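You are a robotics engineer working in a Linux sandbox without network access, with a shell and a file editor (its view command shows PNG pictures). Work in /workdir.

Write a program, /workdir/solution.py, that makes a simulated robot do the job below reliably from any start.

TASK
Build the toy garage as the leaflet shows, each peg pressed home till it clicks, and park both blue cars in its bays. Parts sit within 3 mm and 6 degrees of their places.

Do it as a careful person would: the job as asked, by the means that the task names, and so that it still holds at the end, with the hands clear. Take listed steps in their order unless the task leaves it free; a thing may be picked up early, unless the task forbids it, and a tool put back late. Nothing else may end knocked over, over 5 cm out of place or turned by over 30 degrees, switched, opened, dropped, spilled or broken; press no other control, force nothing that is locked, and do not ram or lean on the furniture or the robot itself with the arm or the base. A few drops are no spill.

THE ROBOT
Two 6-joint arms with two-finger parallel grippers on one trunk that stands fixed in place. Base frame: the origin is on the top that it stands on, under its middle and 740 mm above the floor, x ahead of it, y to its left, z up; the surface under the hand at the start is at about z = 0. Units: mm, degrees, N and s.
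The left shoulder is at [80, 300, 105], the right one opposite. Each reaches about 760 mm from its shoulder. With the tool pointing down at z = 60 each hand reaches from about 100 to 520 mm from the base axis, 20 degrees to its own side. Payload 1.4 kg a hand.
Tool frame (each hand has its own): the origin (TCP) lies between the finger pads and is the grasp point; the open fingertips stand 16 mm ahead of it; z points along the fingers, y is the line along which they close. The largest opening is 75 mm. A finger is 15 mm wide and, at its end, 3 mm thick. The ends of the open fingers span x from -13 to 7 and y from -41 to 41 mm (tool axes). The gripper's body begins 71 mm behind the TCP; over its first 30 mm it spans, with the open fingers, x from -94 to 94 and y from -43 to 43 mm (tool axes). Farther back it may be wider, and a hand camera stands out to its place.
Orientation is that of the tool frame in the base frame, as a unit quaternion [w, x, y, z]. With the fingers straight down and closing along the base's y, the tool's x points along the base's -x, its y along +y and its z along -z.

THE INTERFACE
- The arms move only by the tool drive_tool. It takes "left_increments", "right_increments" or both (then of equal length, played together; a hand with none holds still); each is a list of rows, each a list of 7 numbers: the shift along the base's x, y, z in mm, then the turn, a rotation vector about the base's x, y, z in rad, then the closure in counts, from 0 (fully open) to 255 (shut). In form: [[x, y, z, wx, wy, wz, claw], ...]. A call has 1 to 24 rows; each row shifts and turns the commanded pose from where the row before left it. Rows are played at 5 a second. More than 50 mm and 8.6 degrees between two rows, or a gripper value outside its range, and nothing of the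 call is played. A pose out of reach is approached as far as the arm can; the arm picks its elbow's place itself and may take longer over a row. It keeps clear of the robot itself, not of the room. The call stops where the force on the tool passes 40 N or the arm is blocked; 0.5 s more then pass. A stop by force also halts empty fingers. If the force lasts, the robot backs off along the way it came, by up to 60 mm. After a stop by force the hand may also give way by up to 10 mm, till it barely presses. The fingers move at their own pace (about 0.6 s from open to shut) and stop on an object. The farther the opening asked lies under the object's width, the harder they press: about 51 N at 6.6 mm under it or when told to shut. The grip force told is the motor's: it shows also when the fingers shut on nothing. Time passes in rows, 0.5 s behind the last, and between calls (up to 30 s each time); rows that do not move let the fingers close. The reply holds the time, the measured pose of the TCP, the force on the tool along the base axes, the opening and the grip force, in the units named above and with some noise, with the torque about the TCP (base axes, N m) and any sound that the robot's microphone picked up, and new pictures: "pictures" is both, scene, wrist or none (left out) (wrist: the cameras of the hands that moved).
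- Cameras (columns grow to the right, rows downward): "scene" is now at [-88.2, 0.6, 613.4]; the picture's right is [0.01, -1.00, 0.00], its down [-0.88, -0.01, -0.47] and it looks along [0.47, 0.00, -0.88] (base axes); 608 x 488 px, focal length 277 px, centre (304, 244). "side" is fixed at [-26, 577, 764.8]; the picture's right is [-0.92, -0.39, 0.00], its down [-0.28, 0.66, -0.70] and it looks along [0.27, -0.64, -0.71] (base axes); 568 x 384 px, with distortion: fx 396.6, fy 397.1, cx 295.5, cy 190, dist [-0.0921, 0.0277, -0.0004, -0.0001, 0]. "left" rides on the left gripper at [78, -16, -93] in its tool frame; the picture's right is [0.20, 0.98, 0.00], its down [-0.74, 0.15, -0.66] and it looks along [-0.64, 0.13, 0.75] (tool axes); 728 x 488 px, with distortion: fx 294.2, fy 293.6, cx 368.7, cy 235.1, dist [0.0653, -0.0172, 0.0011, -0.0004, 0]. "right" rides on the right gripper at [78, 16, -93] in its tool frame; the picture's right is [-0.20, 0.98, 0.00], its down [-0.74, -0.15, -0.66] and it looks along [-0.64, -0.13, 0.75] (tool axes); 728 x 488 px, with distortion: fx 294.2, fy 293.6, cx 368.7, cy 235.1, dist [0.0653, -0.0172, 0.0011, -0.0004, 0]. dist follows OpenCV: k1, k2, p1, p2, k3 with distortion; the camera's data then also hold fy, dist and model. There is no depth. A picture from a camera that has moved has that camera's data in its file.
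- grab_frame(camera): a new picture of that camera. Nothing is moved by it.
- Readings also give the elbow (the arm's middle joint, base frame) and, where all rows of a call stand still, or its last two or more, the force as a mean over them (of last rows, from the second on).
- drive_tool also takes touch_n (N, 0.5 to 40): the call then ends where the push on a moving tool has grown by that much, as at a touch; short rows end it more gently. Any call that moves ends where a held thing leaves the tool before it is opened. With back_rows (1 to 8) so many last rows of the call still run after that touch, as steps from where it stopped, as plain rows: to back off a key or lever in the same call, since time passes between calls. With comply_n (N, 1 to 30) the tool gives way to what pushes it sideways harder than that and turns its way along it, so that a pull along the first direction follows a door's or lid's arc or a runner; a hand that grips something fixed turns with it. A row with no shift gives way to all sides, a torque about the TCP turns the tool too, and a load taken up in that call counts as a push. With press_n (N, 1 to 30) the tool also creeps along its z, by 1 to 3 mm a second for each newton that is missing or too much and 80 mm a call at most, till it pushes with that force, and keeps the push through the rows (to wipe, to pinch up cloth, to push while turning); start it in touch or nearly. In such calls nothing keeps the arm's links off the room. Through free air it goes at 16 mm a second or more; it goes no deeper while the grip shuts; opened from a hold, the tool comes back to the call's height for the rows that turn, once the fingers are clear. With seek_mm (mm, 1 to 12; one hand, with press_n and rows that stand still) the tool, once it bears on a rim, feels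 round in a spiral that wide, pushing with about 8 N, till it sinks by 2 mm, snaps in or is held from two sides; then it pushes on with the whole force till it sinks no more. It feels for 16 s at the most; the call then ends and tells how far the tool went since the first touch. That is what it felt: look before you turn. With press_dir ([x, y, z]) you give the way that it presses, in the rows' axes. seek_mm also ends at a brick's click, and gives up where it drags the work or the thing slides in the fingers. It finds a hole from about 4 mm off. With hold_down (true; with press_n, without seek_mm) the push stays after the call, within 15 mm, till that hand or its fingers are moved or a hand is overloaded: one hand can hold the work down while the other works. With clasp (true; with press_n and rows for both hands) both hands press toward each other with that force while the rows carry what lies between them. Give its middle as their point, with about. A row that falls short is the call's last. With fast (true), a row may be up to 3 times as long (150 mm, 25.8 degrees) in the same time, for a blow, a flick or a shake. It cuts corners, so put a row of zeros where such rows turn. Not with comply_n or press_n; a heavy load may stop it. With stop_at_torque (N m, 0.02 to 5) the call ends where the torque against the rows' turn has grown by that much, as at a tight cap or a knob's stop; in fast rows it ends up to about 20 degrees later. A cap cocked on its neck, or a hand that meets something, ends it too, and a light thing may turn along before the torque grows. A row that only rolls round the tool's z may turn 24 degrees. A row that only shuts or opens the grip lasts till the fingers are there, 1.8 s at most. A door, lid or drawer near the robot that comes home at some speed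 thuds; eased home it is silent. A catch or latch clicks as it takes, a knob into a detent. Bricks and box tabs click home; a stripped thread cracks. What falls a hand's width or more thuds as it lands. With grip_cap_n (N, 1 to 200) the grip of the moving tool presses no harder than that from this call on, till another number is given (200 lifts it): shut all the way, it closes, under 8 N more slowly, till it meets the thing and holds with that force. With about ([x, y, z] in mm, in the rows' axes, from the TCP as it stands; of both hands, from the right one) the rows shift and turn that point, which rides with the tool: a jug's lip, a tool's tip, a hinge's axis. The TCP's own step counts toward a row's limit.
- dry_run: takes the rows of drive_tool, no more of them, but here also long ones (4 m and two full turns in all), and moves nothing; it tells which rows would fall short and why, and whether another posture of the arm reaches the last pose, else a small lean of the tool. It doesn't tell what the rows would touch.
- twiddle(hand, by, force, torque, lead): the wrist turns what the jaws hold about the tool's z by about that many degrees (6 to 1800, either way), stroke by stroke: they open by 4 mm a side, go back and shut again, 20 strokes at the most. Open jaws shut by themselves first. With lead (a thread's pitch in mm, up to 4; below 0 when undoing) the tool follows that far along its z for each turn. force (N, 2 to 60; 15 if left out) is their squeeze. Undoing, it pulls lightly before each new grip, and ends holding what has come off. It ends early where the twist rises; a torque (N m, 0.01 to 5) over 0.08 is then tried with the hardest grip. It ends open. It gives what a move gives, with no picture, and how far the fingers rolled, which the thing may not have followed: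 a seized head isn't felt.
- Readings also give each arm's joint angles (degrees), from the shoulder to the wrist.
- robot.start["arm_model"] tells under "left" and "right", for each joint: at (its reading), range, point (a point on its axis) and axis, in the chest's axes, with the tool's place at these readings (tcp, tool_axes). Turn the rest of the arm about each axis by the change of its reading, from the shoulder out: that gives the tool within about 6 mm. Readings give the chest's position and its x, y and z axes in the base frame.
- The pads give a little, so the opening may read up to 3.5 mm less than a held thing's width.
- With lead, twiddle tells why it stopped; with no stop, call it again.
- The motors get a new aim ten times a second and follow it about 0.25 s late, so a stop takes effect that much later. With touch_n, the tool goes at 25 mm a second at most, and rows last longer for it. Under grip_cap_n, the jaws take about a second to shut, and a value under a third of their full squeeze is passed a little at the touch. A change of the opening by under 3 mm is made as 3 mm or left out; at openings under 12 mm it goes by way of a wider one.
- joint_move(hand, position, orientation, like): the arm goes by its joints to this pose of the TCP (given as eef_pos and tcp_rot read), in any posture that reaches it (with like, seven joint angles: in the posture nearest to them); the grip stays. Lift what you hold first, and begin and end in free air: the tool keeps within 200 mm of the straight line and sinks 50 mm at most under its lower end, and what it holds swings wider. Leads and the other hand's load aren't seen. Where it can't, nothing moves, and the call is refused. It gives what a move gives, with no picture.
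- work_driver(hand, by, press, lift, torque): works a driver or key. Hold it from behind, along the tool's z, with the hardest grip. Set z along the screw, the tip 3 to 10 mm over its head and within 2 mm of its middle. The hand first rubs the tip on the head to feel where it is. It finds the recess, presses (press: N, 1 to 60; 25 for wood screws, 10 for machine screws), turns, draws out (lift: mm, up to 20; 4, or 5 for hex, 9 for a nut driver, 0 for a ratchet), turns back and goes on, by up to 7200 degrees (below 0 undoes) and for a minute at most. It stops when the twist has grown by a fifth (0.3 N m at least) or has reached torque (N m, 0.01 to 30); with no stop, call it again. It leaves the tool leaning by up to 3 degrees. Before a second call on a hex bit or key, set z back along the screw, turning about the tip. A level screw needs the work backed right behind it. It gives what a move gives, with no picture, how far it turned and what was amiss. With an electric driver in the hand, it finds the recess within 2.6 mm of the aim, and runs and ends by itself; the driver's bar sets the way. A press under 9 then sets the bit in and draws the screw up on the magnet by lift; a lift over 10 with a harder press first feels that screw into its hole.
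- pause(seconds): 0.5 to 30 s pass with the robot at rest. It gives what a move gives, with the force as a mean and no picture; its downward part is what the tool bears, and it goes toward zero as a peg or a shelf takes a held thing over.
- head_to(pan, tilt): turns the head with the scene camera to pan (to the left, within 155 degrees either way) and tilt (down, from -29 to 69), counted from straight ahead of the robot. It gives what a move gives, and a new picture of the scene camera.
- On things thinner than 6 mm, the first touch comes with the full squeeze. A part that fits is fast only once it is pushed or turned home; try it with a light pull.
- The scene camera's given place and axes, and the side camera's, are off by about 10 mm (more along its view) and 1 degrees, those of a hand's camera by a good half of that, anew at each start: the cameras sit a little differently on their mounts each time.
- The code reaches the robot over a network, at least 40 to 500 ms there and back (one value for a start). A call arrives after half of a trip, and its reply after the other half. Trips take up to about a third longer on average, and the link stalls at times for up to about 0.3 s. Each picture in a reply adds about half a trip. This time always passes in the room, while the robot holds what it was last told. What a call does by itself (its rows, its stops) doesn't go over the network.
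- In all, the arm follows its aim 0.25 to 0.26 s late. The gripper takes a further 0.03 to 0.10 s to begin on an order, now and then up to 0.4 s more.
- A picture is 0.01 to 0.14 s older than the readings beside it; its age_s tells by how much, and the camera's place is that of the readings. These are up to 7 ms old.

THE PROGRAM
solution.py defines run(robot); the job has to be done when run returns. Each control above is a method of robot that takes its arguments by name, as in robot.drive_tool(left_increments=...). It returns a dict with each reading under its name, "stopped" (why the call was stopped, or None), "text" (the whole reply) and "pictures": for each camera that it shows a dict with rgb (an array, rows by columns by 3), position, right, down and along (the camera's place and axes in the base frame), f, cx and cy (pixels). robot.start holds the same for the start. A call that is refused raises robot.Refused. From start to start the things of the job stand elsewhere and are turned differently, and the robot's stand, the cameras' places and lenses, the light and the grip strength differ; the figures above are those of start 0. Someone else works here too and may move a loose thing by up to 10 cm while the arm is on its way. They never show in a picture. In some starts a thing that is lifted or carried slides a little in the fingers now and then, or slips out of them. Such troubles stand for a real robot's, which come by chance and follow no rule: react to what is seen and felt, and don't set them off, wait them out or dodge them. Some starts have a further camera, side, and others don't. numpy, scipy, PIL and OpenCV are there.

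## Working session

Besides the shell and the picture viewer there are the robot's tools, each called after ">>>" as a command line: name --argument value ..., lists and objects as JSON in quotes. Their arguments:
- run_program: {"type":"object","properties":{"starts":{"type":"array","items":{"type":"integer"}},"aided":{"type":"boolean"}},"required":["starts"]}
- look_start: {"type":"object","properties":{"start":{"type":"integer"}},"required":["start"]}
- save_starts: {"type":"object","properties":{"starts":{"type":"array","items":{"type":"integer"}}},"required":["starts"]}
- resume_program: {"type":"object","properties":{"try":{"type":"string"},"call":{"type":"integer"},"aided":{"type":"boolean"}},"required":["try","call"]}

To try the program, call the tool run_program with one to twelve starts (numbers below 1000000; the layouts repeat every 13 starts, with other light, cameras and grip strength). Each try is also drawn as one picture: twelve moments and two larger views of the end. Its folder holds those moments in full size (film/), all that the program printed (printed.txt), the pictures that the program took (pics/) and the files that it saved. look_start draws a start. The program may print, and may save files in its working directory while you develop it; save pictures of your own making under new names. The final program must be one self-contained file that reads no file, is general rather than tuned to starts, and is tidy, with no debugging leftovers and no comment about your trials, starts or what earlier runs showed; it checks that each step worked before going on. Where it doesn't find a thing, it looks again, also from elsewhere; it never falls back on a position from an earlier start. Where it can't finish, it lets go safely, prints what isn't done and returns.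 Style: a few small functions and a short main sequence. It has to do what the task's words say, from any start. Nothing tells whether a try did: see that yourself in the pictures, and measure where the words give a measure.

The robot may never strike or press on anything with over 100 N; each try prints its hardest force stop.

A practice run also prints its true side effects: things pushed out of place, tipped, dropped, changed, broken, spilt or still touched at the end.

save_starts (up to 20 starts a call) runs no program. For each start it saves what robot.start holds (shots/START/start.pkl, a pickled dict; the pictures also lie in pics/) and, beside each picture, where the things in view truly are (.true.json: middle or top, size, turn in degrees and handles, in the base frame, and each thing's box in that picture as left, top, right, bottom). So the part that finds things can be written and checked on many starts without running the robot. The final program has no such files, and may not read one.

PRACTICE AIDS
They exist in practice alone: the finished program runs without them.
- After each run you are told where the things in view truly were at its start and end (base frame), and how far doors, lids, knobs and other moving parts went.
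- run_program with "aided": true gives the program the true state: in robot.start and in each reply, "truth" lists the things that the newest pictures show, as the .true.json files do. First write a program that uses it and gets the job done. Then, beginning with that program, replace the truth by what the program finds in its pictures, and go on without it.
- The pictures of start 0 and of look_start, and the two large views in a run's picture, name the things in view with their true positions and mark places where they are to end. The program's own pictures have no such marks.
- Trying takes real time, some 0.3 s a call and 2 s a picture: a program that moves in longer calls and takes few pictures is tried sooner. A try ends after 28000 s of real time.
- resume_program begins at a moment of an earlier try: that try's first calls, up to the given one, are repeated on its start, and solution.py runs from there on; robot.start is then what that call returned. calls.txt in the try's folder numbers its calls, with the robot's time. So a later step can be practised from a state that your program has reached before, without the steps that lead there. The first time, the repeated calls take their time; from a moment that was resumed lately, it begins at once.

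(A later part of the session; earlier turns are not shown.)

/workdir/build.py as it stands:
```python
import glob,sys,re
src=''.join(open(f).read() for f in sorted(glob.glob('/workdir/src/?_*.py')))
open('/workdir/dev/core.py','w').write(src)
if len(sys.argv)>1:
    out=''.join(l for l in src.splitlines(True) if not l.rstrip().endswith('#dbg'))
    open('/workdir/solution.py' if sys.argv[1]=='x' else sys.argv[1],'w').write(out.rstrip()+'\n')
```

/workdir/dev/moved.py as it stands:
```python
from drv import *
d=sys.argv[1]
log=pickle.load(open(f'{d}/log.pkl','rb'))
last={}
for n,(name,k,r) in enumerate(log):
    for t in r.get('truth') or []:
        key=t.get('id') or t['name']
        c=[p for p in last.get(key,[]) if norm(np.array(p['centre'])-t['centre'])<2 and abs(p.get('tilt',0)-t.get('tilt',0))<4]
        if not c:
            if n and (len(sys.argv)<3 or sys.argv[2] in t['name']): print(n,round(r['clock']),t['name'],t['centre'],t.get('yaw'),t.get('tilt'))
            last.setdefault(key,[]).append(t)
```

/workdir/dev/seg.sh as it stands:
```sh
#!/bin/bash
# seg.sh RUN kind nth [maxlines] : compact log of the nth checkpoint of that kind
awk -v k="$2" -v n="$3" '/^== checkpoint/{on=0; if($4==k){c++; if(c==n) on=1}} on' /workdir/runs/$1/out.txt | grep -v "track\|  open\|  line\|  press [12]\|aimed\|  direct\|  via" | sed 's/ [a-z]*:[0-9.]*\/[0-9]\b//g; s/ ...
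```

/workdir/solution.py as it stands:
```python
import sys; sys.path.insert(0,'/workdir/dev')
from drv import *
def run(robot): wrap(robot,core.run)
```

```bash
cd /workdir; bash dev/seg.sh 037_start96 pump 2 140 | cut -c1-140; python dev/moved.py 037_start96 "garage base" 2>&1 | tail -10
```

```text
== checkpoint 177 pump cpu 56 clock 268.9
pick pump [271.44 41.18 7.73] left (np.int64(23), np.int64(36)) [0.67 -0.2 -0.72]
 [183] look left [1.44 1.42 0.13 0.36 0.41 0.28] base:0.95/131 car:0.87/130 railing:0.93/107 pump:0.96/159 
 [187] look left [-0.27 -0.55 0.15 -0.33 -0.03 0.07] base:0.94/96 car:0.78/112 railing:0.84/70 pump:1.00/44 
 at grasp [-0.15 0.32 -0.13 0. 0.47 0.43] [-1.1 -0.5 1.5]
 shut 22.4 [0.3 0.2 0.7]
 shut 21.8 [0.1 0.2 -0.5]
 shut 21.8 [0.4 0.1 -0.3]
 gap 21.8 23 [0.4 0.1 -0.3]
 [201] load left 0.89 slid [-0.03 0.05 -0.03 0.12 -0.1 -0.02] truth-mine [1.01 -1.33 0.18] tilt 89/89
seat left [0.04 -0.71 -0.71] [-0.05 -11.27 52.31 -100.87 -100.75 -41.96]
 [207] look left [-0.49 0.01 -0.05 0.28 -0.26 0.29] base:0.95/297 pump:1.00/28
 [207] load left 0.90 slid [-1.86 0.21 0.54 0.2 6.11 -0.2 ] truth-mine [-0.74 -2.08 0.87] tilt 1/5
 off [-2.25 -3.8 31.73] [-5.4 -0.72 -0.51]
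 [211] look left [-0.01 0.08 0.24 -0.23 0.13 -0.21] base:0.93/322 pump:1.00/24
 [211] load left 0.91 slid [-1.86 -0.01 0.42 0.02 6.27 -0.1 ] truth-mine [-0.25 -1.75 1. ] tilt 6/0
 off [0.82 0.56 13.5 ] [-0.2 0.39 -0.04]
 pecked [-0.55 -1.61 8.07] [-1.6 1.8 3.7]
 jiggled [-0.89 -2.99 8.06] [-1.8 0.3 2.5]
 [219] look left [0.17 -0.23 -0.89 0.11 0.05 0.09] base:0.92/321 pump:1.00/24
 [219] load left 0.91 slid [-1.89 -0.03 0.47 0.02 6.41 -0.11] truth-mine [-0.53 -2.16 0.73] tilt 5/3
 off [-0.42 -2.55 8.81] [-1.93 2.84 0.84]
 [223] look left [-0.81 -0.28 0.72 0.07 -0.1 0.07] base:0.95/321 pump:1.00/24
 [223] load left 0.91 slid [-1.88 0.01 0.42 0.04 6.53 -0.11] truth-mine [0.2 -1.97 0.83] tilt 5/4
 off [1.29 -2.52 12.81] [-2.07 2.86 0.85]
 pecked [-0.13 -1.05 7.82] [-2.3 1.1 4.5]
 jiggled [-0.72 -3.97 7.99] [-1.6 -0.1 2.2]
 [233] look left [0.17 0.22 -1.06 -0.02 0.07 -0.01] base:0.93/314 pump:1.00/24
 [233] load left 0.91 slid [-1.81 0.04 0.28 0.04 6.63 -0.09] truth-mine [0. -2.57 0.54] tilt 5/4
 off [-0.91 -3.35 9.11] [-2.76 2.9 -0.7 ]
 watcher 806 [32.24 -223.08 114.01] 0.98 0.63
 [245] look right [-1.93 0.37 1.52 -0.24 0.06 0.07] base:0.82/317 pump:0.84/105
 [247] look left [-0.45 -0.51 1.15 0.02 -0.06 -0.01] base:0.91/320 pump:1.00/24
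 [247] load left 0.91 slid [-1.81 0.05 0.26 0.03 6.72 -0.06] truth-mine [-0.29 -1.88 -0.11] tilt 5/4
 cross 0.88 [-0.31 5.24 -0.66] [0.2 0.47 1.57]
 [247] load left 0.88 slid [-1.81 0.05 0.26 0.03 6.72 -0.06] truth-mine [-0.06 -1.42 -1.68] tilt 5/4
 off [4.05 -2.29 20.32] [-2.81 2.68 -0.77]
 [249] look right [-0.15 -0.1 0.01 -0.09 -0.01 0.06] base:0.82/318 pump:0.89/105
 [251] look left [-0.55 0.02 1.27 0.03 -0.02 -0.01] base:0.92/319 pump:1.00/24
 [251] load left 0.91 slid [-1.83 0.05 0.26 0.03 6.8 -0.08] truth-mine [0.03 -1.9 0.55] tilt 5/4
 cross 0.8 [-1.82 13.38 -4.62] [-0.11 0.9 1.36]
 [251] load left 0.80 slid [-1.83 0.05 0.26 0.03 6.8 -0.08] truth-mine [-0.03 -0.99 -0.81] tilt 5/4
 off [4.09 -1.76 20.36] [-2.87 2.61 -0.75]
 pecked [0.09 -3.21 9.59] [-1.1 1.3 5.1]
 jiggled [0.16 -3.66 9.66] [-0.4 0.1 3.1]
 [259] look right [-1.32 -0.89 0.86 0.12 -0.01 -0.05] base:0.84/316 pump:0.85/105
 [261] look left [-1.13 -0.29 -0.36 0.07 0.12 0.04] base:0.92/316 pump:1.00/24
 [261] load left 0.89 slid [-2.37 0.12 0.85 0.03 6.77 -0.07] truth-mine [-0.13 -3.25 1.24] tilt 5/6
 cross 0.82 [0.87 0.22 0.9 ] [0.5 0.16 0.91]
 [261] load left 0.82 slid [-2.37 0.12 0.85 0.03 6.77 -0.07] truth-mine [0.38 -3.11 0.32] tilt 5/6
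 off [0.87 -1.55 9.3 ] [-3.93 4.35 -1.6 ]
 [265] look right [0.15 0.2 -0.11 0.03 0. 0.02] base:0.83/319 pump:0.83/105
 [267] look left [-1.29 0.37 1.51 -0.13 -0.01 -0.14] base:0.90/314 pump:1.00/24
 [267] load left 0.91 slid [-1.91 0.06 0.41 0.04 6.84 -0.08] truth-mine [-0.21 -2.63 1.02] tilt 5/6
 cross 0.82 [0.51 0.08 0.04] [0.26 0.04 0.08]
 [267] load left 0.82 slid [-1.91 0.06 0.41 0.04 6.84 -0.08] truth-mine [0.06 -2.61 0.94] tilt 5/6
 off [-0.58 -2.19 12.55] [-4.05 4.52 -1.6 ]
 pecked [-0.26 -0.75 7.87] [-1.2 0.6 3. ]
 jiggled [-0.02 -2.2 7.68] [-0.4 0.3 2.7]
 [281] look right [-0.07 -0.16 0.21 -0.13 0.05 0.02] base:0.82/317 pump:0.84/105
 [283] look left [0.67 0.73 -0.79 0.02 0.03 0.04] base:0.91/316 pump:1.00/24
 [283] load left 0.91 slid [-2.49 -0.01 0.94 -0.07 6.93 0.01] truth-mine [-0.08 -2.75 1.43] tilt 4/4
 cross 0.82 [0.09 1.9 0.22] [0.21 0.25 1.05]
 [283] load left 0.82 slid [-2.49 -0.01 0.94 -0.07 6.93 0.01] truth-mine [0.14 -2.51 0.37] tilt 4/4
 off [-0.61 -1.91 9.05] [-3.54 2.26 -0.58]
 [287] look right [0.14 -0.06 0.12 0.06 -0.04 -0. ] base:0.81/323 pump:0.86/105
 [289] look left [-1.32 -0.04 1.73 0.05 -0.05 0.06] base:0.90/322 pump:1.00/24
 [289] load left 0.90 slid [-2.05 0.1 0.54 0.09 6.99 -0.12] truth-mine [-0.54 -2.61 0.31] tilt 4/4
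 cross 0.82 [-0.2 4.08 -1.35] [0.19 0.32 0.59]
 [289] load left 0.82 slid [-2.05 0.1 0.54 0.09 6.99 -0.12] truth-mine [-0.34 -2.3 -0.28] tilt 4/4
 off [0.74 -2.08 13.68] [-3.63 2.39 -0.38]
 pecked [-0.65 -1.67 8.33] [-2.5 1.6 3.5]
 jiggled [-0.07 -3.52 8.29] [-0.6 0. 2. ]
 [299] look right [-1.02 -0.54 0.59 -0.02 0.02 -0.05] base:0.83/318 pump:0.84/105
 [301] look left [-0.32 0.31 -1.01 -0.06 0.07 -0.04] base:0.92/308 pump:1.00/24
 [301] load left 0.91 slid [-2.41 0.03 0.88 -0.12 7.03 0.12] truth-mine [-0.11 -3.01 1.16] tilt 5/6
 cross 0.83 [0.19 2.01 0.13] [0.28 0.27 1.04]
 [301] load left 0.83 slid [-2.41 0.03 0.88 -0.12 7.03 0.12] truth-mine [0.18 -2.76 0.13] tilt 5/6
 off [-0.33 -1.79 9.32] [-4.31 3.98 -0.13]
 [305] look right [0.21 0.08 -0.04 0. 0. 0.01] base:0.83/319 pump:0.88/105
 [307] look left [-1.38 0.03 1.64 -0.03 -0.1 -0.03] base:0.92/311 pump:1.00/24
 [307] load left 0.90 slid [-2.39 0.38 0.93 0.36 7.03 -0.37] truth-mine [-0.36 -3.05 1.15] tilt 5/6
 cross 0.85 [0.4 1.22 0.22] [0.32 0.19 0.74]
 [307] load left 0.85 slid [-2.39 0.38 0.93 0.36 7.03 -0.37] truth-mine [-0.04 -2.87 0.4 ] tilt 5/6
 off [0.42 -1.98 11.98] [-4.33 4.08 0.54]
 pecked [-0.57 -1.14 8.25] [-1.2 1.7 3.9]
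 jiggled [0.05 -4.05 8.34] [0.5 0.5 1.3]
 [319] look right [-1.39 -1.34 1.47 -0. 0.02 -0.04] base:0.83/315 pump:0.89/105
 [321] look left [-1.43 -0.27 -1.21 0.08 0.09 0.08] base:0.94/307 pump:1.00/28
 [321] load left 0.88 slid [-2.13 0.14 0.56 0.02 7.13 0.01] truth-mine [-0.43 -2.34 0.74] tilt 6/7
 cross 0.83 [0.62 0.12 0.41] [0.34 0.09 0.43]
 [321] load left 0.83 slid [-2.13 0.14 0.56 0.02 7.13 0.01] truth-mine [-0.09 -2.26 0.31] tilt 6/7
 off [0.99 -0.76 9.13] [-5.25 5.04 0.85]
 [325] look right [0.24 0.22 -0.26 0.01 -0. 0.04] base:0.84/322 pump:0.86/105
 [327] look left [-0.98 0.3 0.86 -0.01 0.07 -0.04] base:0.93/307 pump:1.00/28
 [327] load left 0.88 slid [-2.43 0.34 0.92 0.28 7.11 -0.28] truth-mine [-0.97 -2.73 1.63] tilt 6/7
 cross 0.82 [0.56 0.03 0.54] [0.31 0.1 0.5 ]
 [327] load left 0.82 slid [-2.43 0.34 0.92 0.28 7.11 -0.28] truth-mine [-0.66 -2.65 1.13] tilt 6/7
 off [-1.41 -1.4 13.29] [-5.33 5.17 1.23]
 pecked [-0.64 -1.32 7.56] [-0.7 1.1 3.9]
 jiggled [-1.33 -3.11 7.5 ] [-1.5 0.3 3.2]
 [339] look right [0.01 -0.08 0.02 0.05 -0.01 0.04] base:0.83/315 pump:0.85/105
 [341] look left [0.63 0.4 -0.46 0.11 -0.11 0.04] base:0.91/319 pump:1.00/24
 [341] load left 0.96 slid [-2.81 -0.39 1.44 -0.03 7.11 -0.3 ] truth-mine [-0.28 -2.9 1.75] tilt 8/6
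 cross 0.83 [-0.57 3.4 0.13] [0.06 0.35 1.7 ]
 [341] load left 0.83 slid [-2.81 -0.39 1.44 -0.03 7.11 -0.3 ] truth-mine [-0.21 -2.55 0.05] tilt 8/6
 off [-1.1 -2.92 9.29] [-1.85 5.38 0.99]
 [345] look right [0.02 0.02 0.01 0.01 0.01 0.02] base:0.84/315 pump:0.86/105
 [347] look left [-1.66 -0.14 2.26 -0.12 -0.07 -0.13] base:0.93/319 pump:1.00/24
 [347] load left 0.96 slid [-2.35 -0.54 0.89 -0.21 7.26 -0.07] truth-mine [-0.61 -3.07 1.16] tilt 8/6
 cross 0.81 [-0.45 2. -0.21] [-0.03 0.18 0.72]
 [347] load left 0.81 slid [-2.35 -0.54 0.89 -0.21 7.26 -0.07] truth-mine [-0.63 -2.89 0.44] tilt 8/6
 off [-1.69 -3.4 12.87] [-2.08 5.79 0.72]
 pecked [-0.93 -2.33 7.89] [-1.7 2.1 4.7]
 jiggled [-1.04 -4.45 7.8 ] [-1.4 -0.1 1. ]
 [359] look right [-0.23 -0.25 0.29 -0.02 0.02 0. ] base:0.85/314 pump:0.88/105
 [361] look left [0.24 0.1 -0.29 0.04 0.09 0.02] base:0.92/312 pump:1.00/24
 [361] load left 0.92 slid [-2.17 0.03 0.62 -0.04 7.32 0.05] truth-mine [-0.34 -1.73 0.73] tilt 7/6
 cross 0.77 [0.13 1.58 -0.32] [0.21 0.16 0.46]
 [361] load left 0.77 slid [-2.17 0.03 0.62 -0.04 7.32 0.05] truth-mine [-0.13 -1.59 0.27] tilt 7/6
 off [-1.12 -4.31 9.04] [-2.69 5.4 0.17]
a pump does not go home
 search [260. 61.15 15. ] 1 {'pump': 1} 0
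 search [260.25 42.1 22.84] 1 {'pump': 1} 1
Traceback (most recent call last):
  File "/workdir/dev/moved.py", line 3, in <module>
    log=pickle.load(open(f'{d}/log.pkl','rb'))
                    ~~~~^^^^^^^^^^^^^^^^^^^^^
FileNotFoundError: [Errno 2] No such file or directory: '037_start96/log.pkl'
```

```bash
cd /workdir; python dev/moved.py runs/037_start96 "garage base" 2>&1 | tail -30; grep checkpoint runs/037_start96/out.txt
```

```text
255 364 garage base [311.0, 194.0, 12.0] -177.0 0
297 411 garage base [312.0, 192.0, 12.0] -177.0 0
317 432 garage base [311.0, 189.0, 12.0] -177.0 0
695 902 garage base [314.0, 177.0, 12.0] -176.0 0
== checkpoint 89 pump cpu 36 clock 131.0
== checkpoint 177 pump cpu 56 clock 268.9
== checkpoint 405 pump cpu 88 clock 539.1
== checkpoint 467 pillar cpu 94 clock 620.9
== checkpoint 518 pillar cpu 98 clock 685.0
== checkpoint 615 pillar cpu 107 clock 799.2
== checkpoint 693 pillar cpu 112 clock 894.8
== checkpoint 750 deck cpu 117 clock 968.5
== checkpoint 853 ramp cpu 125 clock 1104.3
== checkpoint 907 sign cpu 129 clock 1172.6
== checkpoint 1021 lamp cpu 139 clock 1316.3
== checkpoint 1068 lamp cpu 144 clock 1374.6
== checkpoint 1122 car cpu 152 clock 1446.8
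== checkpoint 1242 car cpu 165 clock 1597.7
== checkpoint 1374 railing cpu 174 clock 1759.1
== checkpoint 1425 railing cpu 180 clock 1825.4
```

```bash
cd /workdir; python build.py x; cp solution.py tmp/final_038.py; wc solution.py; grep -n "dbg\|truth\|open(\|pickle\|/workdir" solution.py | grep -v "arm.open\|def open\|watcher.open\|self.open"; head -30 solution.py; python -c "import solution"; awk 'length>140' solution.py | wc -l
```

```text
  2141  14403 112415 solution.py
"""Builds the toy garage as its leaflet shows, with two soft arms and their hand cameras."""
import copy

import cv2
import numpy as np
from scipy.spatial import ConvexHull
from scipy.spatial.transform import Rotation

X, Y, Z = 0, 1, 2
EYE = np.eye(4)


class Trouble(Exception):
    """A step did not work out."""


class Gone(Trouble):
    """A part is not where or how it was taken to be, and has to be looked for again."""

    def __init__(self, part, sign='is not where it was'):
        super().__init__(f'a {part.shape.name} {sign}')
        self.part = part


# ---------------------------------------------------------------- poses (4 x 4, mm and degrees, also in stacks)

def shift(x, y=0.0, z=0.0):
    pose = np.tile(EYE, np.broadcast(x, y, z).shape + (1, 1))
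    pose[..., X, 3], pose[..., Y, 3], pose[..., Z, 3] = x, y, z
    return pose
0
```

>>> run_program --starts '[110,111,112,113,114,115,116,117,118,119]'

```text
start 110: the program ran to its end; ended at 1971 s after 1602 calls; force stops 0; side effects: none; picture: runs/038_start110/film.png
truly, at the start (base frame, mm): garage base middle [297.0, 262.0, 12.0], turned -95.0 degrees; parking deck middle [354.0, 547.0, 25.0], turned -7.0 degrees; mini coupe middle [190.0, 0.0, 17.0], turned -90.0 degrees; mini coupe middle [0.0, -114.0, 13.0], turned 8.0 degrees; fuel pump middle [266.0, 52.0, 12.0], turned -81.0 degrees; fuel pump middle [350.0, -142.0, 27.0], turned -90.0 degrees; pillar middle [415.0, 32.0, 45.0], turned -90.0 degrees; pillar middle [415.0, -26.0, 45.0], turned -90.0 degrees; pillar middle [415.0, -84.0, 45.0], turned -90.0 degrees; pillar middle [415.0, -142.0, 45.0], turned -90.0 degrees; garage ramp middle [198.0, 586.0, 28.0], turned -87.0 degrees; lamp post middle [350.0, 32.0, 38.0], turned -90.0 degrees; lamp post middle [350.0, -26.0, 38.0], turned -90.0 degrees; parking sign middle [280.0, -142.0, 36.0], turned -90.0 degrees; railing middle [367.0, 101.0, 5.0], turned 14.0 degrees; railing middle [202.0, -107.0, 9.0], turned 114.0 degrees
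truly, at the end (base frame, mm): garage base middle [294.0, 294.0, 12.0], turned -96.0 degrees; parking deck middle [301.0, 354.0, 95.0], turned -96.0 degrees; mini coupe middle [267.0, 359.0, 103.0], turned -97.0 degrees; mini coupe middle [334.0, 350.0, 103.0], turned -97.0 degrees; fuel pump middle [298.0, 331.0, 37.0], turned 84.0 degrees; fuel pump middle [303.0, 378.0, 37.0], turned 84.0 degrees; pillar middle [226.0, 301.0, 55.0], turned 84.0 degrees; pillar middle [375.0, 407.0, 55.0], turned 83.0 degrees; pillar middle [361.0, 286.0, 55.0], turned 83.0 degrees; pillar middle [240.0, 423.0, 55.0], turned 83.0 degrees; garage ramp middle [285.0, 218.0, 55.0], turned -96.0 degrees; lamp post middle [349.0, 411.0, 124.0], turned -96.0 degrees; lamp post middle [267.0, 420.0, 124.0], turned -7.0 degrees; parking sign middle [308.0, 416.0, 122.0], turned 84.0 degrees; railing middle [230.0, 362.0, 102.0], turned -97.0 degrees; railing middle [373.0, 346.0, 102.0], turned 84.0 degrees
the left arm was stopped: stopped in row 17 (left hand): the held thing left the tool; the commanded pose is now the measured one
the left arm was stopped: stopped in row 22 (left hand): the held thing left the tool; the commanded pose is now the measured one
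a pillar is not where it was
the right hand has met something
The garage is built and both cars are parked.

start 111: the program ran to its end; ended at 2220 s after 1592 calls; force stops 0; side effects: none; picture: runs/038_start111/film.png
truly, at the start (base frame, mm): garage base middle [241.0, 129.0, 12.0], turned -177.0 degrees; parking deck middle [383.0, 416.0, 25.0], turned -83.0 degrees; mini coupe middle [240.0, -100.0, 17.0], turned -90.0 degrees; mini coupe middle [174.0, -176.0, 13.0], turned -86.0 degrees; fuel pump middle [380.0, -167.0, 12.0], turned 173.0 degrees; fuel pump middle [372.0, -245.0, 12.0], turned 180.0 degrees; pillar middle [465.0, -68.0, 45.0], turned -90.0 degrees; pillar middle [465.0, -126.0, 45.0], turned -90.0 degrees; pillar middle [465.0, -184.0, 45.0], turned -90.0 degrees; pillar middle [465.0, -242.0, 45.0], turned -90.0 degrees; garage ramp middle [239.0, 396.0, 45.0], turned -83.0 degrees; lamp post middle [400.0, -68.0, 38.0], turned -90.0 degrees; lamp post middle [400.0, -126.0, 38.0], turned -90.0 degrees; parking sign middle [330.0, -242.0, 36.0], turned -90.0 degrees; railing middle [348.0, -209.0, 9.0], turned -2.0 degrees; railing middle [294.0, -120.0, 16.0], turned -90.0 degrees
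truly, at the end (base frame, mm): garage base middle [241.0, 129.0, 12.0], turned -177.0 degrees; parking deck middle [302.0, 131.0, 95.0], turned -177.0 degrees; mini coupe middle [304.0, 97.0, 103.0], turned -178.0 degrees; mini coupe middle [301.0, 165.0, 103.0], turned -178.0 degrees; fuel pump middle [278.0, 130.0, 37.0], turned 2.0 degrees; fuel pump middle [326.0, 132.0, 37.0], turned 3.0 degrees; pillar middle [360.0, 202.0, 55.0], turned -177.0 degrees; pillar middle [238.0, 197.0, 55.0], turned -87.0 degrees; pillar middle [366.0, 66.0, 55.0], turned -87.0 degrees; pillar middle [244.0, 61.0, 55.0], turned -88.0 degrees; garage ramp middle [164.0, 125.0, 55.0], turned -177.0 degrees; lamp post middle [366.0, 92.0, 124.0], turned -178.0 degrees; lamp post middle [362.0, 174.0, 124.0], turned -178.0 degrees; parking sign middle [364.0, 133.0, 122.0], turned -178.0 degrees; railing middle [299.0, 203.0, 102.0], turned -177.0 degrees; railing middle [305.0, 59.0, 102.0], turned -178.0 degrees
a pump is not where it was
a car stands askew
a car is not where it was
a car is not where it was
a railing goes down without a click
The garage is built and both cars are parked.

start 112: the program ran to its end; ended at 2256 s after 1747 calls; force stops 0; side effects: none; picture: runs/038_start112/film.png
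truly, at the start (base frame, mm): garage base middle [297.0, 231.0, 12.0], turned 161.0 degrees; parking deck middle [400.0, 490.0, 25.0], turned -90.0 degrees; mini coupe middle [240.0, -50.0, 17.0], turned -90.0 degrees; mini coupe middle [240.0, -155.0, 17.0], turned -90.0 degrees; fuel pump middle [334.0, -131.0, 12.0], turned 97.0 degrees; fuel pump middle [424.0, 52.0, 8.0], turned -132.0 degrees; pillar middle [465.0, -18.0, 45.0], turned -90.0 degrees; pillar middle [465.0, -76.0, 45.0], turned -90.0 degrees; pillar middle [465.0, -134.0, 45.0], turned -90.0 degrees; pillar middle [465.0, -192.0, 45.0], turned -90.0 degrees; garage ramp middle [260.0, 473.0, 28.0], turned 74.0 degrees; lamp post middle [400.0, -18.0, 38.0], turned -90.0 degrees; lamp post middle [400.0, -76.0, 38.0], turned -90.0 degrees; parking sign middle [330.0, -192.0, 36.0], turned -90.0 degrees; railing middle [199.0, 54.0, 5.0], turned -1.0 degrees; railing middle [142.0, -156.0, 5.0], turned 138.0 degrees
truly, at the end (base frame, mm): garage base middle [297.0, 231.0, 12.0], turned 161.0 degrees; parking deck middle [354.0, 212.0, 95.0], turned 161.0 degrees; mini coupe middle [365.0, 244.0, 103.0], turned 159.0 degrees; mini coupe middle [343.0, 180.0, 103.0], turned 161.0 degrees; fuel pump middle [377.0, 203.0, 37.0], turned 161.0 degrees; fuel pump middle [332.0, 219.0, 37.0], turned 161.0 degrees; pillar middle [434.0, 255.0, 55.0], turned 161.0 degrees; pillar middle [389.0, 127.0, 55.0], turned 161.0 degrees; pillar middle [319.0, 295.0, 55.0], turned 71.0 degrees; pillar middle [274.0, 167.0, 55.0], turned 71.0 degrees; garage ramp middle [224.0, 256.0, 55.0], turned 161.0 degrees; lamp post middle [426.0, 230.0, 124.0], turned -19.0 degrees; lamp post middle [399.0, 153.0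, 124.0], turned -110.0 degrees; parking sign middle [412.0, 192.0, 122.0], turned 161.0 degrees; railing middle [378.0, 280.0, 102.0], turned 161.0 degrees; railing middle [330.0, 144.0, 102.0], turned 161.0 degrees
a ramp cannot be seated as it is held
a ramp cannot be seated as it is held
The garage is built and both cars are parked.

start 113: the program ran to its end; ended at 1428 s after 1109 calls; force stops 0; side effects: none; picture: runs/038_start113/film.png
truly, at the start (base frame, mm): garage base middle [220.0, -85.0, 12.0], turned -166.0 degrees; parking deck middle [372.0, 169.0, 25.0], turned -93.0 degrees; mini coupe middle [234.0, -312.0, 17.0], turned -151.0 degrees; mini coupe middle [240.0, -455.0, 17.0], turned -90.0 degrees; fuel pump middle [400.0, -434.0, 27.0], turned -90.0 degrees; fuel pump middle [383.0, -481.0, 12.0], turned 35.0 degrees; pillar middle [465.0, -318.0, 45.0], turned -90.0 degrees; pillar middle [465.0, -376.0, 45.0], turned -90.0 degrees; pillar middle [465.0, -434.0, 45.0], turned -90.0 degrees; pillar middle [465.0, -492.0, 45.0], turned -90.0 degrees; garage ramp middle [227.0, 176.0, 45.0], turned -93.0 degrees; lamp post middle [400.0, -318.0, 38.0], turned -90.0 degrees; lamp post middle [400.0, -376.0, 38.0], turned -90.0 degrees; parking sign middle [330.0, -492.0, 36.0], turned -90.0 degrees; railing middle [320.0, -429.0, 9.0], turned -123.0 degrees; railing middle [126.0, -441.0, 5.0], turned 49.0 degrees
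truly, at the end (base frame, mm): garage base middle [219.0, -85.0, 12.0], turned -166.0 degrees; parking deck middle [279.0, -71.0, 95.0], turned -166.0 degrees; mini coupe middle [286.0, -104.0, 103.0], turned -167.0 degrees; mini coupe middle [272.0, -40.0, 103.0], turned -167.0 degrees; fuel pump middle [302.0, -65.0, 37.0], turned 13.0 degrees; fuel pump middle [255.0, -76.0, 37.0], turned -166.0 degrees; pillar middle [203.0, -19.0, 55.0], turned -166.0 degrees; pillar middle [354.0, -122.0, 55.0], turned -77.0 degrees; pillar middle [322.0, 10.0, 55.0], turned 104.0 degrees; pillar middle [236.0, -151.0, 55.0], turned 14.0 degrees; garage ramp middle [145.0, -103.0, 55.0], turned -166.0 degrees; lamp post middle [330.0, -17.0, 124.0], turned -76.0 degrees; lamp post middle [349.0, -97.0, 124.0], turned -76.0 degrees; parking sign middle [339.0, -57.0, 122.0], turned 14.0 degrees; railing middle [262.0, -1.0, 102.0], turned -166.0 degrees; railing middle [296.0, -141.0, 102.0], turned -166.0 degrees
The garage is built and both cars are parked.

start 114: the program ran to its end; ended at 1516 s after 1276 calls; force stops 0; side effects: none; picture: runs/038_start114/film.png
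truly, at the start (base frame, mm): garage base middle [333.0, 193.0, 12.0], turned 86.0 degrees; parking deck middle [380.0, 491.0, 25.0], turned -172.0 degrees; mini coupe middle [233.0, -36.0, 17.0], turned -136.0 degrees; mini coupe middle [68.0, -142.0, 13.0], turned 126.0 degrees; fuel pump middle [376.0, -143.0, 12.0], turned 85.0 degrees; fuel pump middle [414.0, -168.0, 12.0], turned -63.0 degrees; pillar middle [465.0, -18.0, 45.0], turned -90.0 degrees; pillar middle [465.0, -76.0, 45.0], turned -90.0 degrees; pillar middle [465.0, -134.0, 45.0], turned -90.0 degrees; pillar middle [465.0, -192.0, 45.0], turned -90.0 degrees; garage ramp middle [255.0, 489.0, 45.0], turned -90.0 degrees; lamp post middle [400.0, -18.0, 38.0], turned -90.0 degrees; lamp post middle [400.0, -76.0, 38.0], turned -90.0 degrees; parking sign middle [330.0, -192.0, 36.0], turned -90.0 degrees; railing middle [346.0, -15.0, 9.0], turned 157.0 degrees; railing middle [278.0, -121.0, 9.0], turned 143.0 degrees
truly, at the end (base frame, mm): garage base middle [333.0, 193.0, 12.0], turned 86.0 degrees; parking deck middle [328.0, 133.0, 95.0], turned 85.0 degrees; mini coupe middle [362.0, 130.0, 103.0], turned 86.0 degrees; mini coupe middle [294.0, 137.0, 103.0], turned 86.0 degrees; fuel pump middle [330.0, 156.0, 37.0], turned -94.0 degrees; fuel pump middle [327.0, 108.0, 37.0], turned 86.0 degrees; pillar middle [401.0, 188.0, 55.0], turned 176.0 degrees; pillar middle [265.0, 198.0, 55.0], turned 175.0 degrees; pillar middle [392.0, 66.0, 55.0], turned -4.0 degrees; pillar middle [256.0, 77.0, 55.0], turned -94.0 degrees; garage ramp middle [339.0, 270.0, 55.0], turned 86.0 degrees; lamp post middle [364.0, 68.0, 124.0], turned -4.0 degrees; lamp post middle [283.0, 74.0,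 124.0], turned -94.0 degrees; parking sign middle [324.0, 71.0, 122.0], turned -95.0 degrees; railing middle [257.0, 139.0, 102.0], turned 85.0 degrees; railing middle [400.0, 127.0, 102.0], turned -94.0 degrees
a railing is not where it was
a railing is not where it was
The garage is built and both cars are parked.

start 115: the program ran to its end; ended at 1775 s after 1382 calls; force stops 0; side effects: none; picture: runs/038_start115/film.png
truly, at the start (base frame, mm): garage base middle [265.0, -189.0, 12.0], turned 82.0 degrees; parking deck middle [400.0, 90.0, 25.0], turned -90.0 degrees; mini coupe middle [240.0, -450.0, 17.0], turned -90.0 degrees; mini coupe middle [46.0, -577.0, 13.0], turned -137.0 degrees; fuel pump middle [260.0, -362.0, 8.0], turned 91.0 degrees; fuel pump middle [362.0, -535.0, 12.0], turned 145.0 degrees; pillar middle [465.0, -418.0, 45.0], turned -90.0 degrees; pillar middle [465.0, -476.0, 45.0], turned -90.0 degrees; pillar middle [465.0, -534.0, 45.0], turned -90.0 degrees; pillar middle [465.0, -592.0, 45.0], turned -90.0 degrees; garage ramp middle [243.0, 96.0, 28.0], turned -89.0 degrees; lamp post middle [400.0, -418.0, 38.0], turned -90.0 degrees; lamp post middle [400.0, -476.0, 38.0], turned -90.0 degrees; parking sign middle [330.0, -592.0, 36.0], turned -90.0 degrees; railing middle [360.0, -440.0, 9.0], turned 100.0 degrees; railing middle [127.0, -459.0, 5.0], turned -47.0 degrees
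truly, at the end (base frame, mm): garage base middle [264.0, -190.0, 12.0], turned 82.0 degrees; parking deck middle [255.0, -250.0, 95.0], turned 82.0 degrees; mini coupe middle [223.0, -246.0, 103.0], turned 82.0 degrees; mini coupe middle [289.0, -255.0, 103.0], turned 82.0 degrees; fuel pump middle [252.0, -274.0, 37.0], turned 82.0 degrees; fuel pump middle [259.0, -226.0, 37.0], turned -98.0 degrees; pillar middle [197.0, -180.0, 55.0], turned -98.0 degrees; pillar middle [331.0, -199.0, 55.0], turned 82.0 degrees; pillar middle [314.0, -320.0, 55.0], turned 172.0 degrees; pillar middle [180.0, -301.0, 55.0], turned 82.0 degrees; garage ramp middle [275.0, -114.0, 55.0], turned 82.0 degrees; lamp post middle [287.0, -317.0, 124.0], turned -97.0 degrees; lamp post middle [206.0, -306.0, 124.0], turned -98.0 degrees; parking sign middle [246.0, -312.0, 122.0], turned -98.0 degrees; railing middle [183.0, -240.0, 102.0], turned -98.0 degrees; railing middle [326.0, -260.0, 102.0], turned 83.0 degrees
The garage is built and both cars are parked.

start 116: the program ran to its end; ended at 1820 s after 1362 calls; force stops 0; side effects: none; picture: runs/038_start116/film.png
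truly, at the start (base frame, mm): garage base middle [308.0, -191.0, 12.0], turned -149.0 degrees; parking deck middle [400.0, 90.0, 25.0], turned -90.0 degrees; mini coupe middle [240.0, -450.0, 17.0], turned -90.0 degrees; mini coupe middle [70.0, -558.0, 13.0], turned 90.0 degrees; fuel pump middle [414.0, -522.0, 12.0], turned 8.0 degrees; fuel pump middle [351.0, -556.0, 12.0], turned 98.0 degrees; pillar middle [465.0, -418.0, 45.0], turned -90.0 degrees; pillar middle [465.0, -476.0, 45.0], turned -90.0 degrees; pillar middle [465.0, -534.0, 45.0], turned -90.0 degrees; pillar middle [465.0, -592.0, 45.0], turned -90.0 degrees; garage ramp middle [255.0, 89.0, 45.0], turned -90.0 degrees; lamp post middle [400.0, -418.0, 38.0], turned -90.0 degrees; lamp post middle [400.0, -476.0, 38.0], turned -90.0 degrees; parking sign middle [330.0, -592.0, 36.0], turned -90.0 degrees; railing middle [342.0, -470.0, 16.0], turned -90.0 degrees; railing middle [227.0, -518.0, 9.0], turned -70.0 degrees
truly, at the end (base frame, mm): garage base middle [308.0, -192.0, 12.0], turned -149.0 degrees; parking deck middle [360.0, -161.0, 95.0], turned -149.0 degrees; mini coupe middle [343.0, -133.0, 103.0], turned -148.0 degrees; mini coupe middle [379.0, -191.0, 103.0], turned -148.0 degrees; fuel pump middle [339.0, -173.0, 37.0], turned 31.0 degrees; fuel pump middle [380.0, -148.0, 37.0], turned -149.0 degrees; pillar middle [343.0, -250.0, 55.0], turned -149.0 degrees; pillar middle [447.0, -186.0, 55.0], turned 121.0 degrees; pillar middle [377.0, -70.0, 55.0], turned -149.0 degrees; pillar middle [272.0, -134.0, 55.0], turned 32.0 degrees; garage ramp middle [242.0, -232.0, 55.0], turned -149.0 degrees; lamp post middle [392.0, -94.0, 124.0], turned 121.0 degrees; lamp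 post middle [434.0, -164.0, 124.0], turned 121.0 degrees; parking sign middle [413.0, -129.0, 122.0], turned -149.0 degrees; railing middle [398.0, -222.0, 102.0], turned 32.0 degrees; railing middle [323.0, -99.0, 102.0], turned 31.0 degrees
a railing goes down without a click
The garage is built and both cars are parked.

start 117: the program ran to its end; ended at 1283 s after 1041 calls; force stops 0; side effects: none; picture: runs/038_start117/film.png
truly, at the start (base frame, mm): garage base middle [253.0, -2.0, 12.0], turned 46.0 degrees; parking deck middle [399.0, 291.0, 25.0], turned -90.0 degrees; mini coupe middle [240.0, -250.0, 17.0], turned -90.0 degrees; mini coupe middle [242.0, -386.0, 17.0], turned -132.0 degrees; fuel pump middle [361.0, -336.0, 12.0], turned -78.0 degrees; fuel pump middle [400.0, -392.0, 27.0], turned -90.0 degrees; pillar middle [465.0, -218.0, 45.0], turned -90.0 degrees; pillar middle [465.0, -276.0, 45.0], turned -90.0 degrees; pillar middle [465.0, -334.0, 45.0], turned -90.0 degrees; pillar middle [465.0, -392.0, 45.0], turned -90.0 degrees; garage ramp middle [254.0, 289.0, 45.0], turned -90.0 degrees; lamp post middle [400.0, -218.0, 38.0], turned -90.0 degrees; lamp post middle [400.0, -276.0, 38.0], turned -90.0 degrees; parking sign middle [330.0, -392.0, 36.0], turned -90.0 degrees; railing middle [328.0, -234.0, 9.0], turned 103.0 degrees; railing middle [294.0, -270.0, 16.0], turned -90.0 degrees
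truly, at the end (base frame, mm): garage base middle [252.0, -3.0, 12.0], turned 45.0 degrees; parking deck middle [210.0, -46.0, 95.0], turned 45.0 degrees; mini coupe middle [187.0, -22.0, 103.0], turned 47.0 degrees; mini coupe middle [235.0, -70.0, 103.0], turned 45.0 degrees; fuel pump middle [192.0, -63.0, 37.0], turned -134.0 degrees; fuel pump middle [226.0, -29.0, 37.0], turned -135.0 degrees; pillar middle [301.0, -50.0, 55.0], turned -45.0 degrees; pillar middle [215.0, -137.0, 55.0], turned 136.0 degrees; pillar middle [204.0, 45.0, 55.0], turned -44.0 degrees; pillar middle [118.0, -42.0, 55.0], turned 45.0 degrees; garage ramp middle [306.0, 52.0, 55.0], turned 45.0 degrees; lamp post middle [196.0, -119.0, 124.0], turned -45.0 degrees; lamp post middle [137.0, -61.0, 124.0], turned 135.0 degrees; parking sign middle [167.0, -90.0, 122.0], turned 45.0 degrees; railing middle [159.0, 4.0, 102.0], turned 45.0 degrees; railing middle [262.0, -97.0, 102.0], turned -135.0 degrees
a ramp is not where it was
The garage is built and both cars are parked.

start 118: the program ran to its end; ended at 2156 s after 1737 calls; force stops 0; side effects: none; picture: runs/038_start118/film.png
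truly, at the start (base frame, mm): garage base middle [321.0, 208.0, 12.0], turned -162.0 degrees; parking deck middle [386.0, 450.0, 25.0], turned -177.0 degrees; mini coupe middle [240.0, -50.0, 17.0], turned -90.0 degrees; mini coupe middle [142.0, -171.0, 13.0], turned 89.0 degrees; fuel pump middle [389.0, -128.0, 12.0], turned 115.0 degrees; fuel pump middle [380.0, 33.0, 11.0], turned -90.0 degrees; pillar middle [465.0, -18.0, 45.0], turned -90.0 degrees; pillar middle [465.0, -76.0, 45.0], turned -90.0 degrees; pillar middle [465.0, -134.0, 45.0], turned -90.0 degrees; pillar middle [465.0, -192.0, 45.0], turned -90.0 degrees; garage ramp middle [255.0, 489.0, 45.0], turned -90.0 degrees; lamp post middle [400.0, -18.0, 38.0], turned -90.0 degrees; lamp post middle [400.0, -76.0, 38.0], turned -90.0 degrees; parking sign middle [330.0, -192.0, 36.0], turned -90.0 degrees; railing middle [325.0, -41.0, 9.0], turned 12.0 degrees; railing middle [251.0, -164.0, 9.0], turned 155.0 degrees
truly, at the end (base frame, mm): garage base middle [320.0, 209.0, 12.0], turned -162.0 degrees; parking deck middle [378.0, 228.0, 95.0], turned -162.0 degrees; mini coupe middle [368.0, 260.0, 103.0], turned -162.0 degrees; mini coupe middle [388.0, 196.0, 103.0], turned -162.0 degrees; fuel pump middle [401.0, 235.0, 37.0], turned 18.0 degrees; fuel pump middle [355.0, 220.0, 37.0], turned 19.0 degrees; pillar middle [457.0, 182.0, 55.0], turned -162.0 degrees; pillar middle [415.0, 312.0, 55.0], turned -162.0 degrees; pillar middle [341.0, 144.0, 55.0], turned 18.0 degrees; pillar middle [299.0, 274.0, 55.0], turned 18.0 degrees; garage ramp middle [247.0, 185.0, 55.0], turned -162.0 degrees; lamp post middle [450.0, 209.0, 124.0], turned -72.0 degrees; lamp post middle [424.0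, 287.0, 124.0], turned -162.0 degrees; parking sign middle [437.0, 248.0, 122.0], turned 18.0 degrees; railing middle [401.0, 160.0, 102.0], turned -162.0 degrees; railing middle [355.0, 297.0, 102.0], turned 19.0 degrees
the left arm was stopped: stopped in row 21 (left hand): the held thing left the tool; the commanded pose is now the measured one
the left arm was stopped: stopped in row 5 (left hand): the held thing left the tool; the commanded pose is now the measured one
a railing goes down without a click
The garage is built and both cars are parked.

start 119: the program ran to its end; ended at 19 s after 12 calls; force stops 0; side effects: none; picture: runs/038_start119/film.png
truly, at the start (base frame, mm): garage base middle [393.0, 190.0, 12.0], turned -98.0 degrees; parking deck middle [400.0, 490.0, 25.0], turned -90.0 degrees; mini coupe middle [240.0, -50.0, 17.0], turned -90.0 degrees; mini coupe middle [263.0, -195.0, 17.0], turned -32.0 degrees; fuel pump middle [385.0, -121.0, 12.0], turned -178.0 degrees; fuel pump middle [412.0, -214.0, 13.0], turned 94.0 degrees; pillar middle [465.0, -18.0, 45.0], turned -90.0 degrees; pillar middle [465.0, -76.0, 45.0], turned -90.0 degrees; pillar middle [465.0, -134.0, 45.0], turned -90.0 degrees; pillar middle [465.0, -192.0, 45.0], turned -90.0 degrees; garage ramp middle [252.0, 516.0, 28.0], turned -77.0 degrees; lamp post middle [400.0, -18.0, 38.0], turned -90.0 degrees; lamp post middle [400.0, -76.0, 38.0], turned -90.0 degrees; parking sign middle [330.0, -192.0, 36.0], turned -90.0 degrees; railing middle [202.0, 40.0, 5.0], turned -1.0 degrees; railing middle [220.0, -126.0, 9.0], turned 100.0 degrees
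truly, at the end (base frame, mm): garage base middle [393.0, 190.0, 12.0], turned -98.0 degrees; parking deck middle [400.0, 490.0, 25.0], turned -90.0 degrees; mini coupe middle [240.0, -50.0, 17.0], turned -90.0 degrees; mini coupe middle [263.0, -195.0, 17.0], turned -32.0 degrees; fuel pump middle [385.0, -121.0, 12.0], turned -178.0 degrees; fuel pump middle [412.0, -214.0, 13.0], turned 94.0 degrees; pillar middle [465.0, -18.0, 45.0], turned -90.0 degrees; pillar middle [465.0, -76.0, 45.0], turned -90.0 degrees; pillar middle [465.0, -134.0, 45.0], turned -90.0 degrees; pillar middle [465.0, -192.0, 45.0], turned -90.0 degrees; garage ramp middle [252.0, 516.0, 28.0], turned -77.0 degrees; lamp post middle [400.0, -18.0, 38.0], turned -90.0 degrees; lamp post middle [400.0, -76.0, 38.0], turned -90.0 degrees; parking sign middle [330.0, -192.0, 36.0], turned -90.0 degrees; railing middle [202.0, 40.0, 5.0], turned -1.0 degrees; railing middle [220.0, -126.0, 9.0], turned 100.0 degrees
the base is not to be seen
the base is not to be seen
Giving up: the base is not to be seen. Not in place: all the parts
```

```bash
cd /workdir; ls runs/038_start119/pics; cat runs/038_start119/calls.txt; cat src/h_survey.py
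```

```text
000_left.json
000_left.png
000_right.json
000_right.png
000_scene.json
000_scene.png
000_side.json
000_side.png
001_scene.json
001_scene.png
002_scene.json
002_scene.png
003_scene.json
003_scene.png
004_scene.json
004_scene.png
005_scene.json
005_scene.png
006_scene.json
006_scene.png
007_scene.json
007_scene.png
008_scene.json
008_scene.png
009_scene.json
009_scene.png
010_scene.json
010_scene.png
011_scene.json
011_scene.png
012_scene.json
012_scene.png
1 0.1 s grab_frame
2 2.0 s head_to
3 3.9 s head_to
4 6.1 s head_to
5 6.5 s grab_frame
6 8.4 s head_to
7 10.3 s head_to
8 12.6 s head_to
9 13.1 s grab_frame
10 15.0 s head_to
11 16.9 s head_to
12 19.2 s head_to
# ---------------------------------------------------------------- looking round

def find_base(bench):
    """Finds the base roughly with the head's camera, turning the head if need be."""
    for pan in (None, 0, 35, -35):
        reply = bench.robot.grab_frame(camera='scene') if pan is None else bench.robot.head_to(pan=pan, tilt=62)
        view = View(reply['pictures']['scene'])
        found = candidates([view], BASE, (60, -480), (560, 480), 0)
        if found and found[0][0] > 0.6:
            base = found[0][1]
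            right_way_round([view], base)
            base.place = raised(base.place, -base.place[Z, 3])
            return base
    raise Trouble('the base is not to be seen')


def look_at(bench, arm, targets, earlier=(), floor=90):
    """Takes a picture of each target that the arm can look at, each from a posture unlike the earlier ones."""
    views = []
    for target in targets:
        postures, costs = bench.outlooks(arm, target, floor)
        if len(postures):
            known = np.array([arm.parked] + [view.q for view in [*earlier, *views] if view.arm is arm])
            change = postures[:, None] - known
            novelty = np.hypot(norm(change / [90, 60, 60, 60, 35, 130]), change[..., 1:4].sum(-1) / 25).min(1)
            effort = abs(postures - arm.lagging).sum(1) / 600
            bench.travel(arm, postures[(costs + effort - 2 * np.minimum(novelty, 1.3)).argmin()], floor)
            views.append(bench.look(arm))
    return views


def tour(bench):
    """Pictures of the base and of the table to both sides of it."""
    views, middle = [], bench.middle
    for arm in bench.arms:
        on_base = apply(bench.base.pose, [(-70, 0, 14), (0, 40, 14), (70, 0, 14), (0, -40, 14)])
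        beside = [(x, middle + y * arm.side, 30) for x, y in ((250, 220), (220, 370), (420, 360), (430, 240))]
        across = [(x, middle - 250 * arm.side, 20) for x in (410, 260) if arm.side * middle > 100]
        bench.travel(bench.other(arm), bench.other(arm).parked, 90)
        views += look_at(bench, arm, [*across[::-1], *on_base, *beside])
    return views


KIT = {BASE: 1, DECK: 1, RAMP: 1, PILLAR: 4, CAR: 2, SIGN: 1, RAIL: 2, PUMP: 2, LAMP: 2}
LOOSE = np.array([5, 5, 2.5, 1.5, 1.5, 5])
FALLEN = np.array([5, 5, 5, 6, 6, 6])
FLAT = np.array([15, 15, 0.01, 0.01, 0.01, 2])


def missing(bench):
    counts = {shape: count - sum(part.shape is shape for part in bench.parts) for shape, count in KIT.items()}
    return {shape: count for shape, count in counts.items() if count > 0}


def clash(part, other):
    """Whether the two would be in each other."""
    inner = part.shape.points - part.shape.outward * part.shape.depth[:, None]
    return (other.shape.solids.distance(apply(inv(other.pose) @ part.pose, inner)) < 0.5).mean() > 0.1


def floors_at(bench, shape, low, high):
    """The heights at which a part of that kind may rest between two corners."""
    plates = [part for part in bench.parts if part.shape in (BASE, DECK) and shape not in (BASE, DECK)
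              and (abs(part.centre[:2] - (low + high) / 2) < (high - low) / 2 + 100).all()]
    return [2, *[14] * (shape is DECK), *[apply(part.pose, part.shape.key)[Z] + 1.5 for part in plates]]


def spot(bench, views, shape, low, high, floors, witnesses=2, least=0.66, fallen=False):
    """Adds to the bench those missing parts of a kind that enough views bear out. Returns the doubtful ones."""
    options, doubtful = [], []
    for floor in floors:
        found = candidates(views, shape, low, high, floor, bench.parts, 2 * missing(bench)[shape] + 3)
        for k, (score, part) in enumerate(found + leaning(views, found if fallen else [])):
            if score > 0.3:
                near = copies(facing(views, part))
                if shape in (BASE, DECK):
                    right_way_round(near, part)
                if k >= len(found):
                    adjust(near, {part: FALLEN}, bench.parts, (9, 6, 4))
                share, _ = adjust(near, {part: LOOSE}, bench.parts, slack=2 * SLACK)[part]
                sightings = [Sighting(view, part, bench.parts, 2) for view in near]
                clear = sum(s.count > 30 and s.hits > least * s.count for s in sightings)
                odd = 0.1 * (k >= len(found)) + max(-3 - part.lowest, 0) / 20
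                colours = coverage(near, part) + (livery(near, part) if shape is CAR else 0)
                options.append((score + share + 2 * colours - odd, score, share, clear, part))
                part.quality = (*options[-1][:4], coverage(near, part))  #dbg
    for _, score, share, clear, part in sorted(options, key=first, reverse=True):
        if shape in missing(bench) and not any(clash(part, other) for other in bench.parts + doubtful):
            if clear >= witnesses and share > least:
                bench.parts.append(part)
            elif clear and score > 0.4:
                doubtful.append(part)
    return doubtful if shape in missing(bench) else []


def spot_trays(bench, views, low, high):
    """Adds the trays to the bench, so that the fingers keep off their rims."""
    cells = np.mgrid[low[X]:high[X]:2, low[Y]:high[Y]:2, 9:10].transpose(1, 2, 3, 0)
    tinted, seen = votes(views, BROWN, cells.reshape(-1, 3))
    brown = cv2.morphologyEx(np.uint8(tinted / seen > 0.55).reshape(cells.shape[:2]), cv2.MORPH_OPEN, np.ones((2, 2)))
    for blob in cv2.findContours(cv2.dilate(brown, np.ones((7, 7))), cv2.RETR_EXTERNAL, cv2.CHAIN_APPROX_SIMPLE)[0]:
        middle, sides, angle = cv2.minAreaRect(np.float32(low + 2 * blob[:, 0, ::-1] - 1))
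        frame, options = shift(*middle) @ turn(Z, angle + 90 * (sides[0] < sides[1])), []
        for shape in TRAYS:
            spare = np.sort(sides)[::-1] - 12 - shape.size[:2]
            for corner in np.array(block(*spare, 0, 0)[::2]) if abs(spare - 20).max() < 45 else ():
                part = Part(shape, frame @ shift(*corner))
                options.append((adjust(copies(views), {part: FLAT}, bench.parts, (6, 3, 2), slack=FIXED)[part][0], part))
        if options:
            bench.parts.append(max(options, key=lambda pair: pair[0])[1])
            dbg('  tray', six(bench.parts[-1].place), np.round([o[0] for o in options], 2))  #dbg


def calibrate(bench, views):
    """Finds the arms' errors, first from the base alone, then also from the parts to both sides of it."""
    base = bench.base
    for arm in bench.arms:
        find_camera(arm, [view for view in views if view.arm is arm])
    whole = [view for view in views if view.shows(apply(base.pose, BASE.points)).mean() > 0.55
             and norm(view.pose[:3, 3] - base.centre) < 420]
    whole = [view for view in whole if align(view, [base], [15, 15, 15, 2, 2, 3]) > 0.55]
    if any(sum(view.arm is arm for view in whole) < 2 for arm in bench.arms):
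        raise Trouble("the hands' cameras do not show the base")
    adjust(whole, {base: FLAT}, (), (8, 5, 3, 2), bench.arms)
    for view in views:
        view.place(view.slack)
    for shape, floor in ((DECK, 14), (PILLAR, 2), (CAR, 2), (RAIL, 2)):
        spot(bench, views, shape, base.centre[:2] - 480, base.centre[:2] + 480, [floor], 1, 0.55)
    refine(bench, views, (8, 6, 4, 3, 2))
    bench.parts = [base]


def refine(bench, views, reaches):
    adjust(views, {part: FLAT if part is bench.base else LOOSE for part in bench.parts}, bench.parts, reaches, bench.arms)


def search(bench, views, near, doubtful=()):
    """Looks round, starting near that point, till the whole kit is known."""
    middle = bench.middle
    cells = np.mgrid[-20:500:40, middle - 460:middle + 461:40, 15:16].reshape(3, -1).T
    looks, visited = sum(view.covers(cells) for view in views) + np.zeros(len(cells)), [np.full(3, 9e3)]
    for _ in range(30):
        if missing(bench):
            hints = [part.centre for part in doubtful if (norm(np.array(visited) - part.centre) < 25).sum() < 2]
            target = hints[0] if hints else cells[(norm(cells - near) + 250 * looks).argmin()]
            visited.append(target)
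            looks += norm(cells - target) < 50
            seen = look_anywhere(bench, target, views)
            dbg('  search', target, len(seen), {s.name: n for s, n in missing(bench).items()}, len(doubtful))  #dbg
            if seen:
                views += seen
                looks += seen[0].covers(cells)
                low, high = target[:2] - 170, target[:2] + 170
                doubtful = [part for part in doubtful if part.shape in missing(bench) and norm(part.centre - target) > 100]
                for shape in missing(bench):
                    doubtful += spot(bench, views, shape, low, high, floors_at(bench, shape, low, high), fallen=True)
                del views[:-24]
    bench.fence(max(440, *[part.centre[X] + 20 for part in bench.parts]))


def look_anywhere(bench, target, earlier, floor=90):
    """A picture of the target by the nearer arm that can look at it, with an empty hand if possible."""
    for arm in sorted(bench.arms, key=lambda arm: (bool(arm.load), abs(norm(arm.foot[:2, 3] - target[:2]) - 220))):
        if len(bench.outlooks(arm, target, floor)[0]) > 3:
            bench.park(bench.other(arm))
            return look_at(bench, arm, [target], earlier[-2:], floor)
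    return []


def survey(bench):
    """Finds the base, the arms' errors and all the parts."""
    for arm in bench.arms:
        arm.errors = np.zeros(18)
    bench.base = find_base(bench)
    bench.parts, bench.middle = [bench.base], bench.base.centre[Y]
    bench.fence(440)
    views = tour(bench)
    calibrate(bench, views)
    low, high, doubtful = np.array([-60, bench.middle - 520]), np.array([520, bench.middle + 480]), []
    for shape in missing(bench):
        doubtful += spot(bench, views, shape, low, high, [14 if shape is DECK else 2])
    refine(bench, views, (3, 2))
    search(bench, views, np.median([part.centre for part in bench.parts], 0), doubtful)
    refine(bench, views, (3, 2))
    spot_trays(bench, views, low, high + 20)
```

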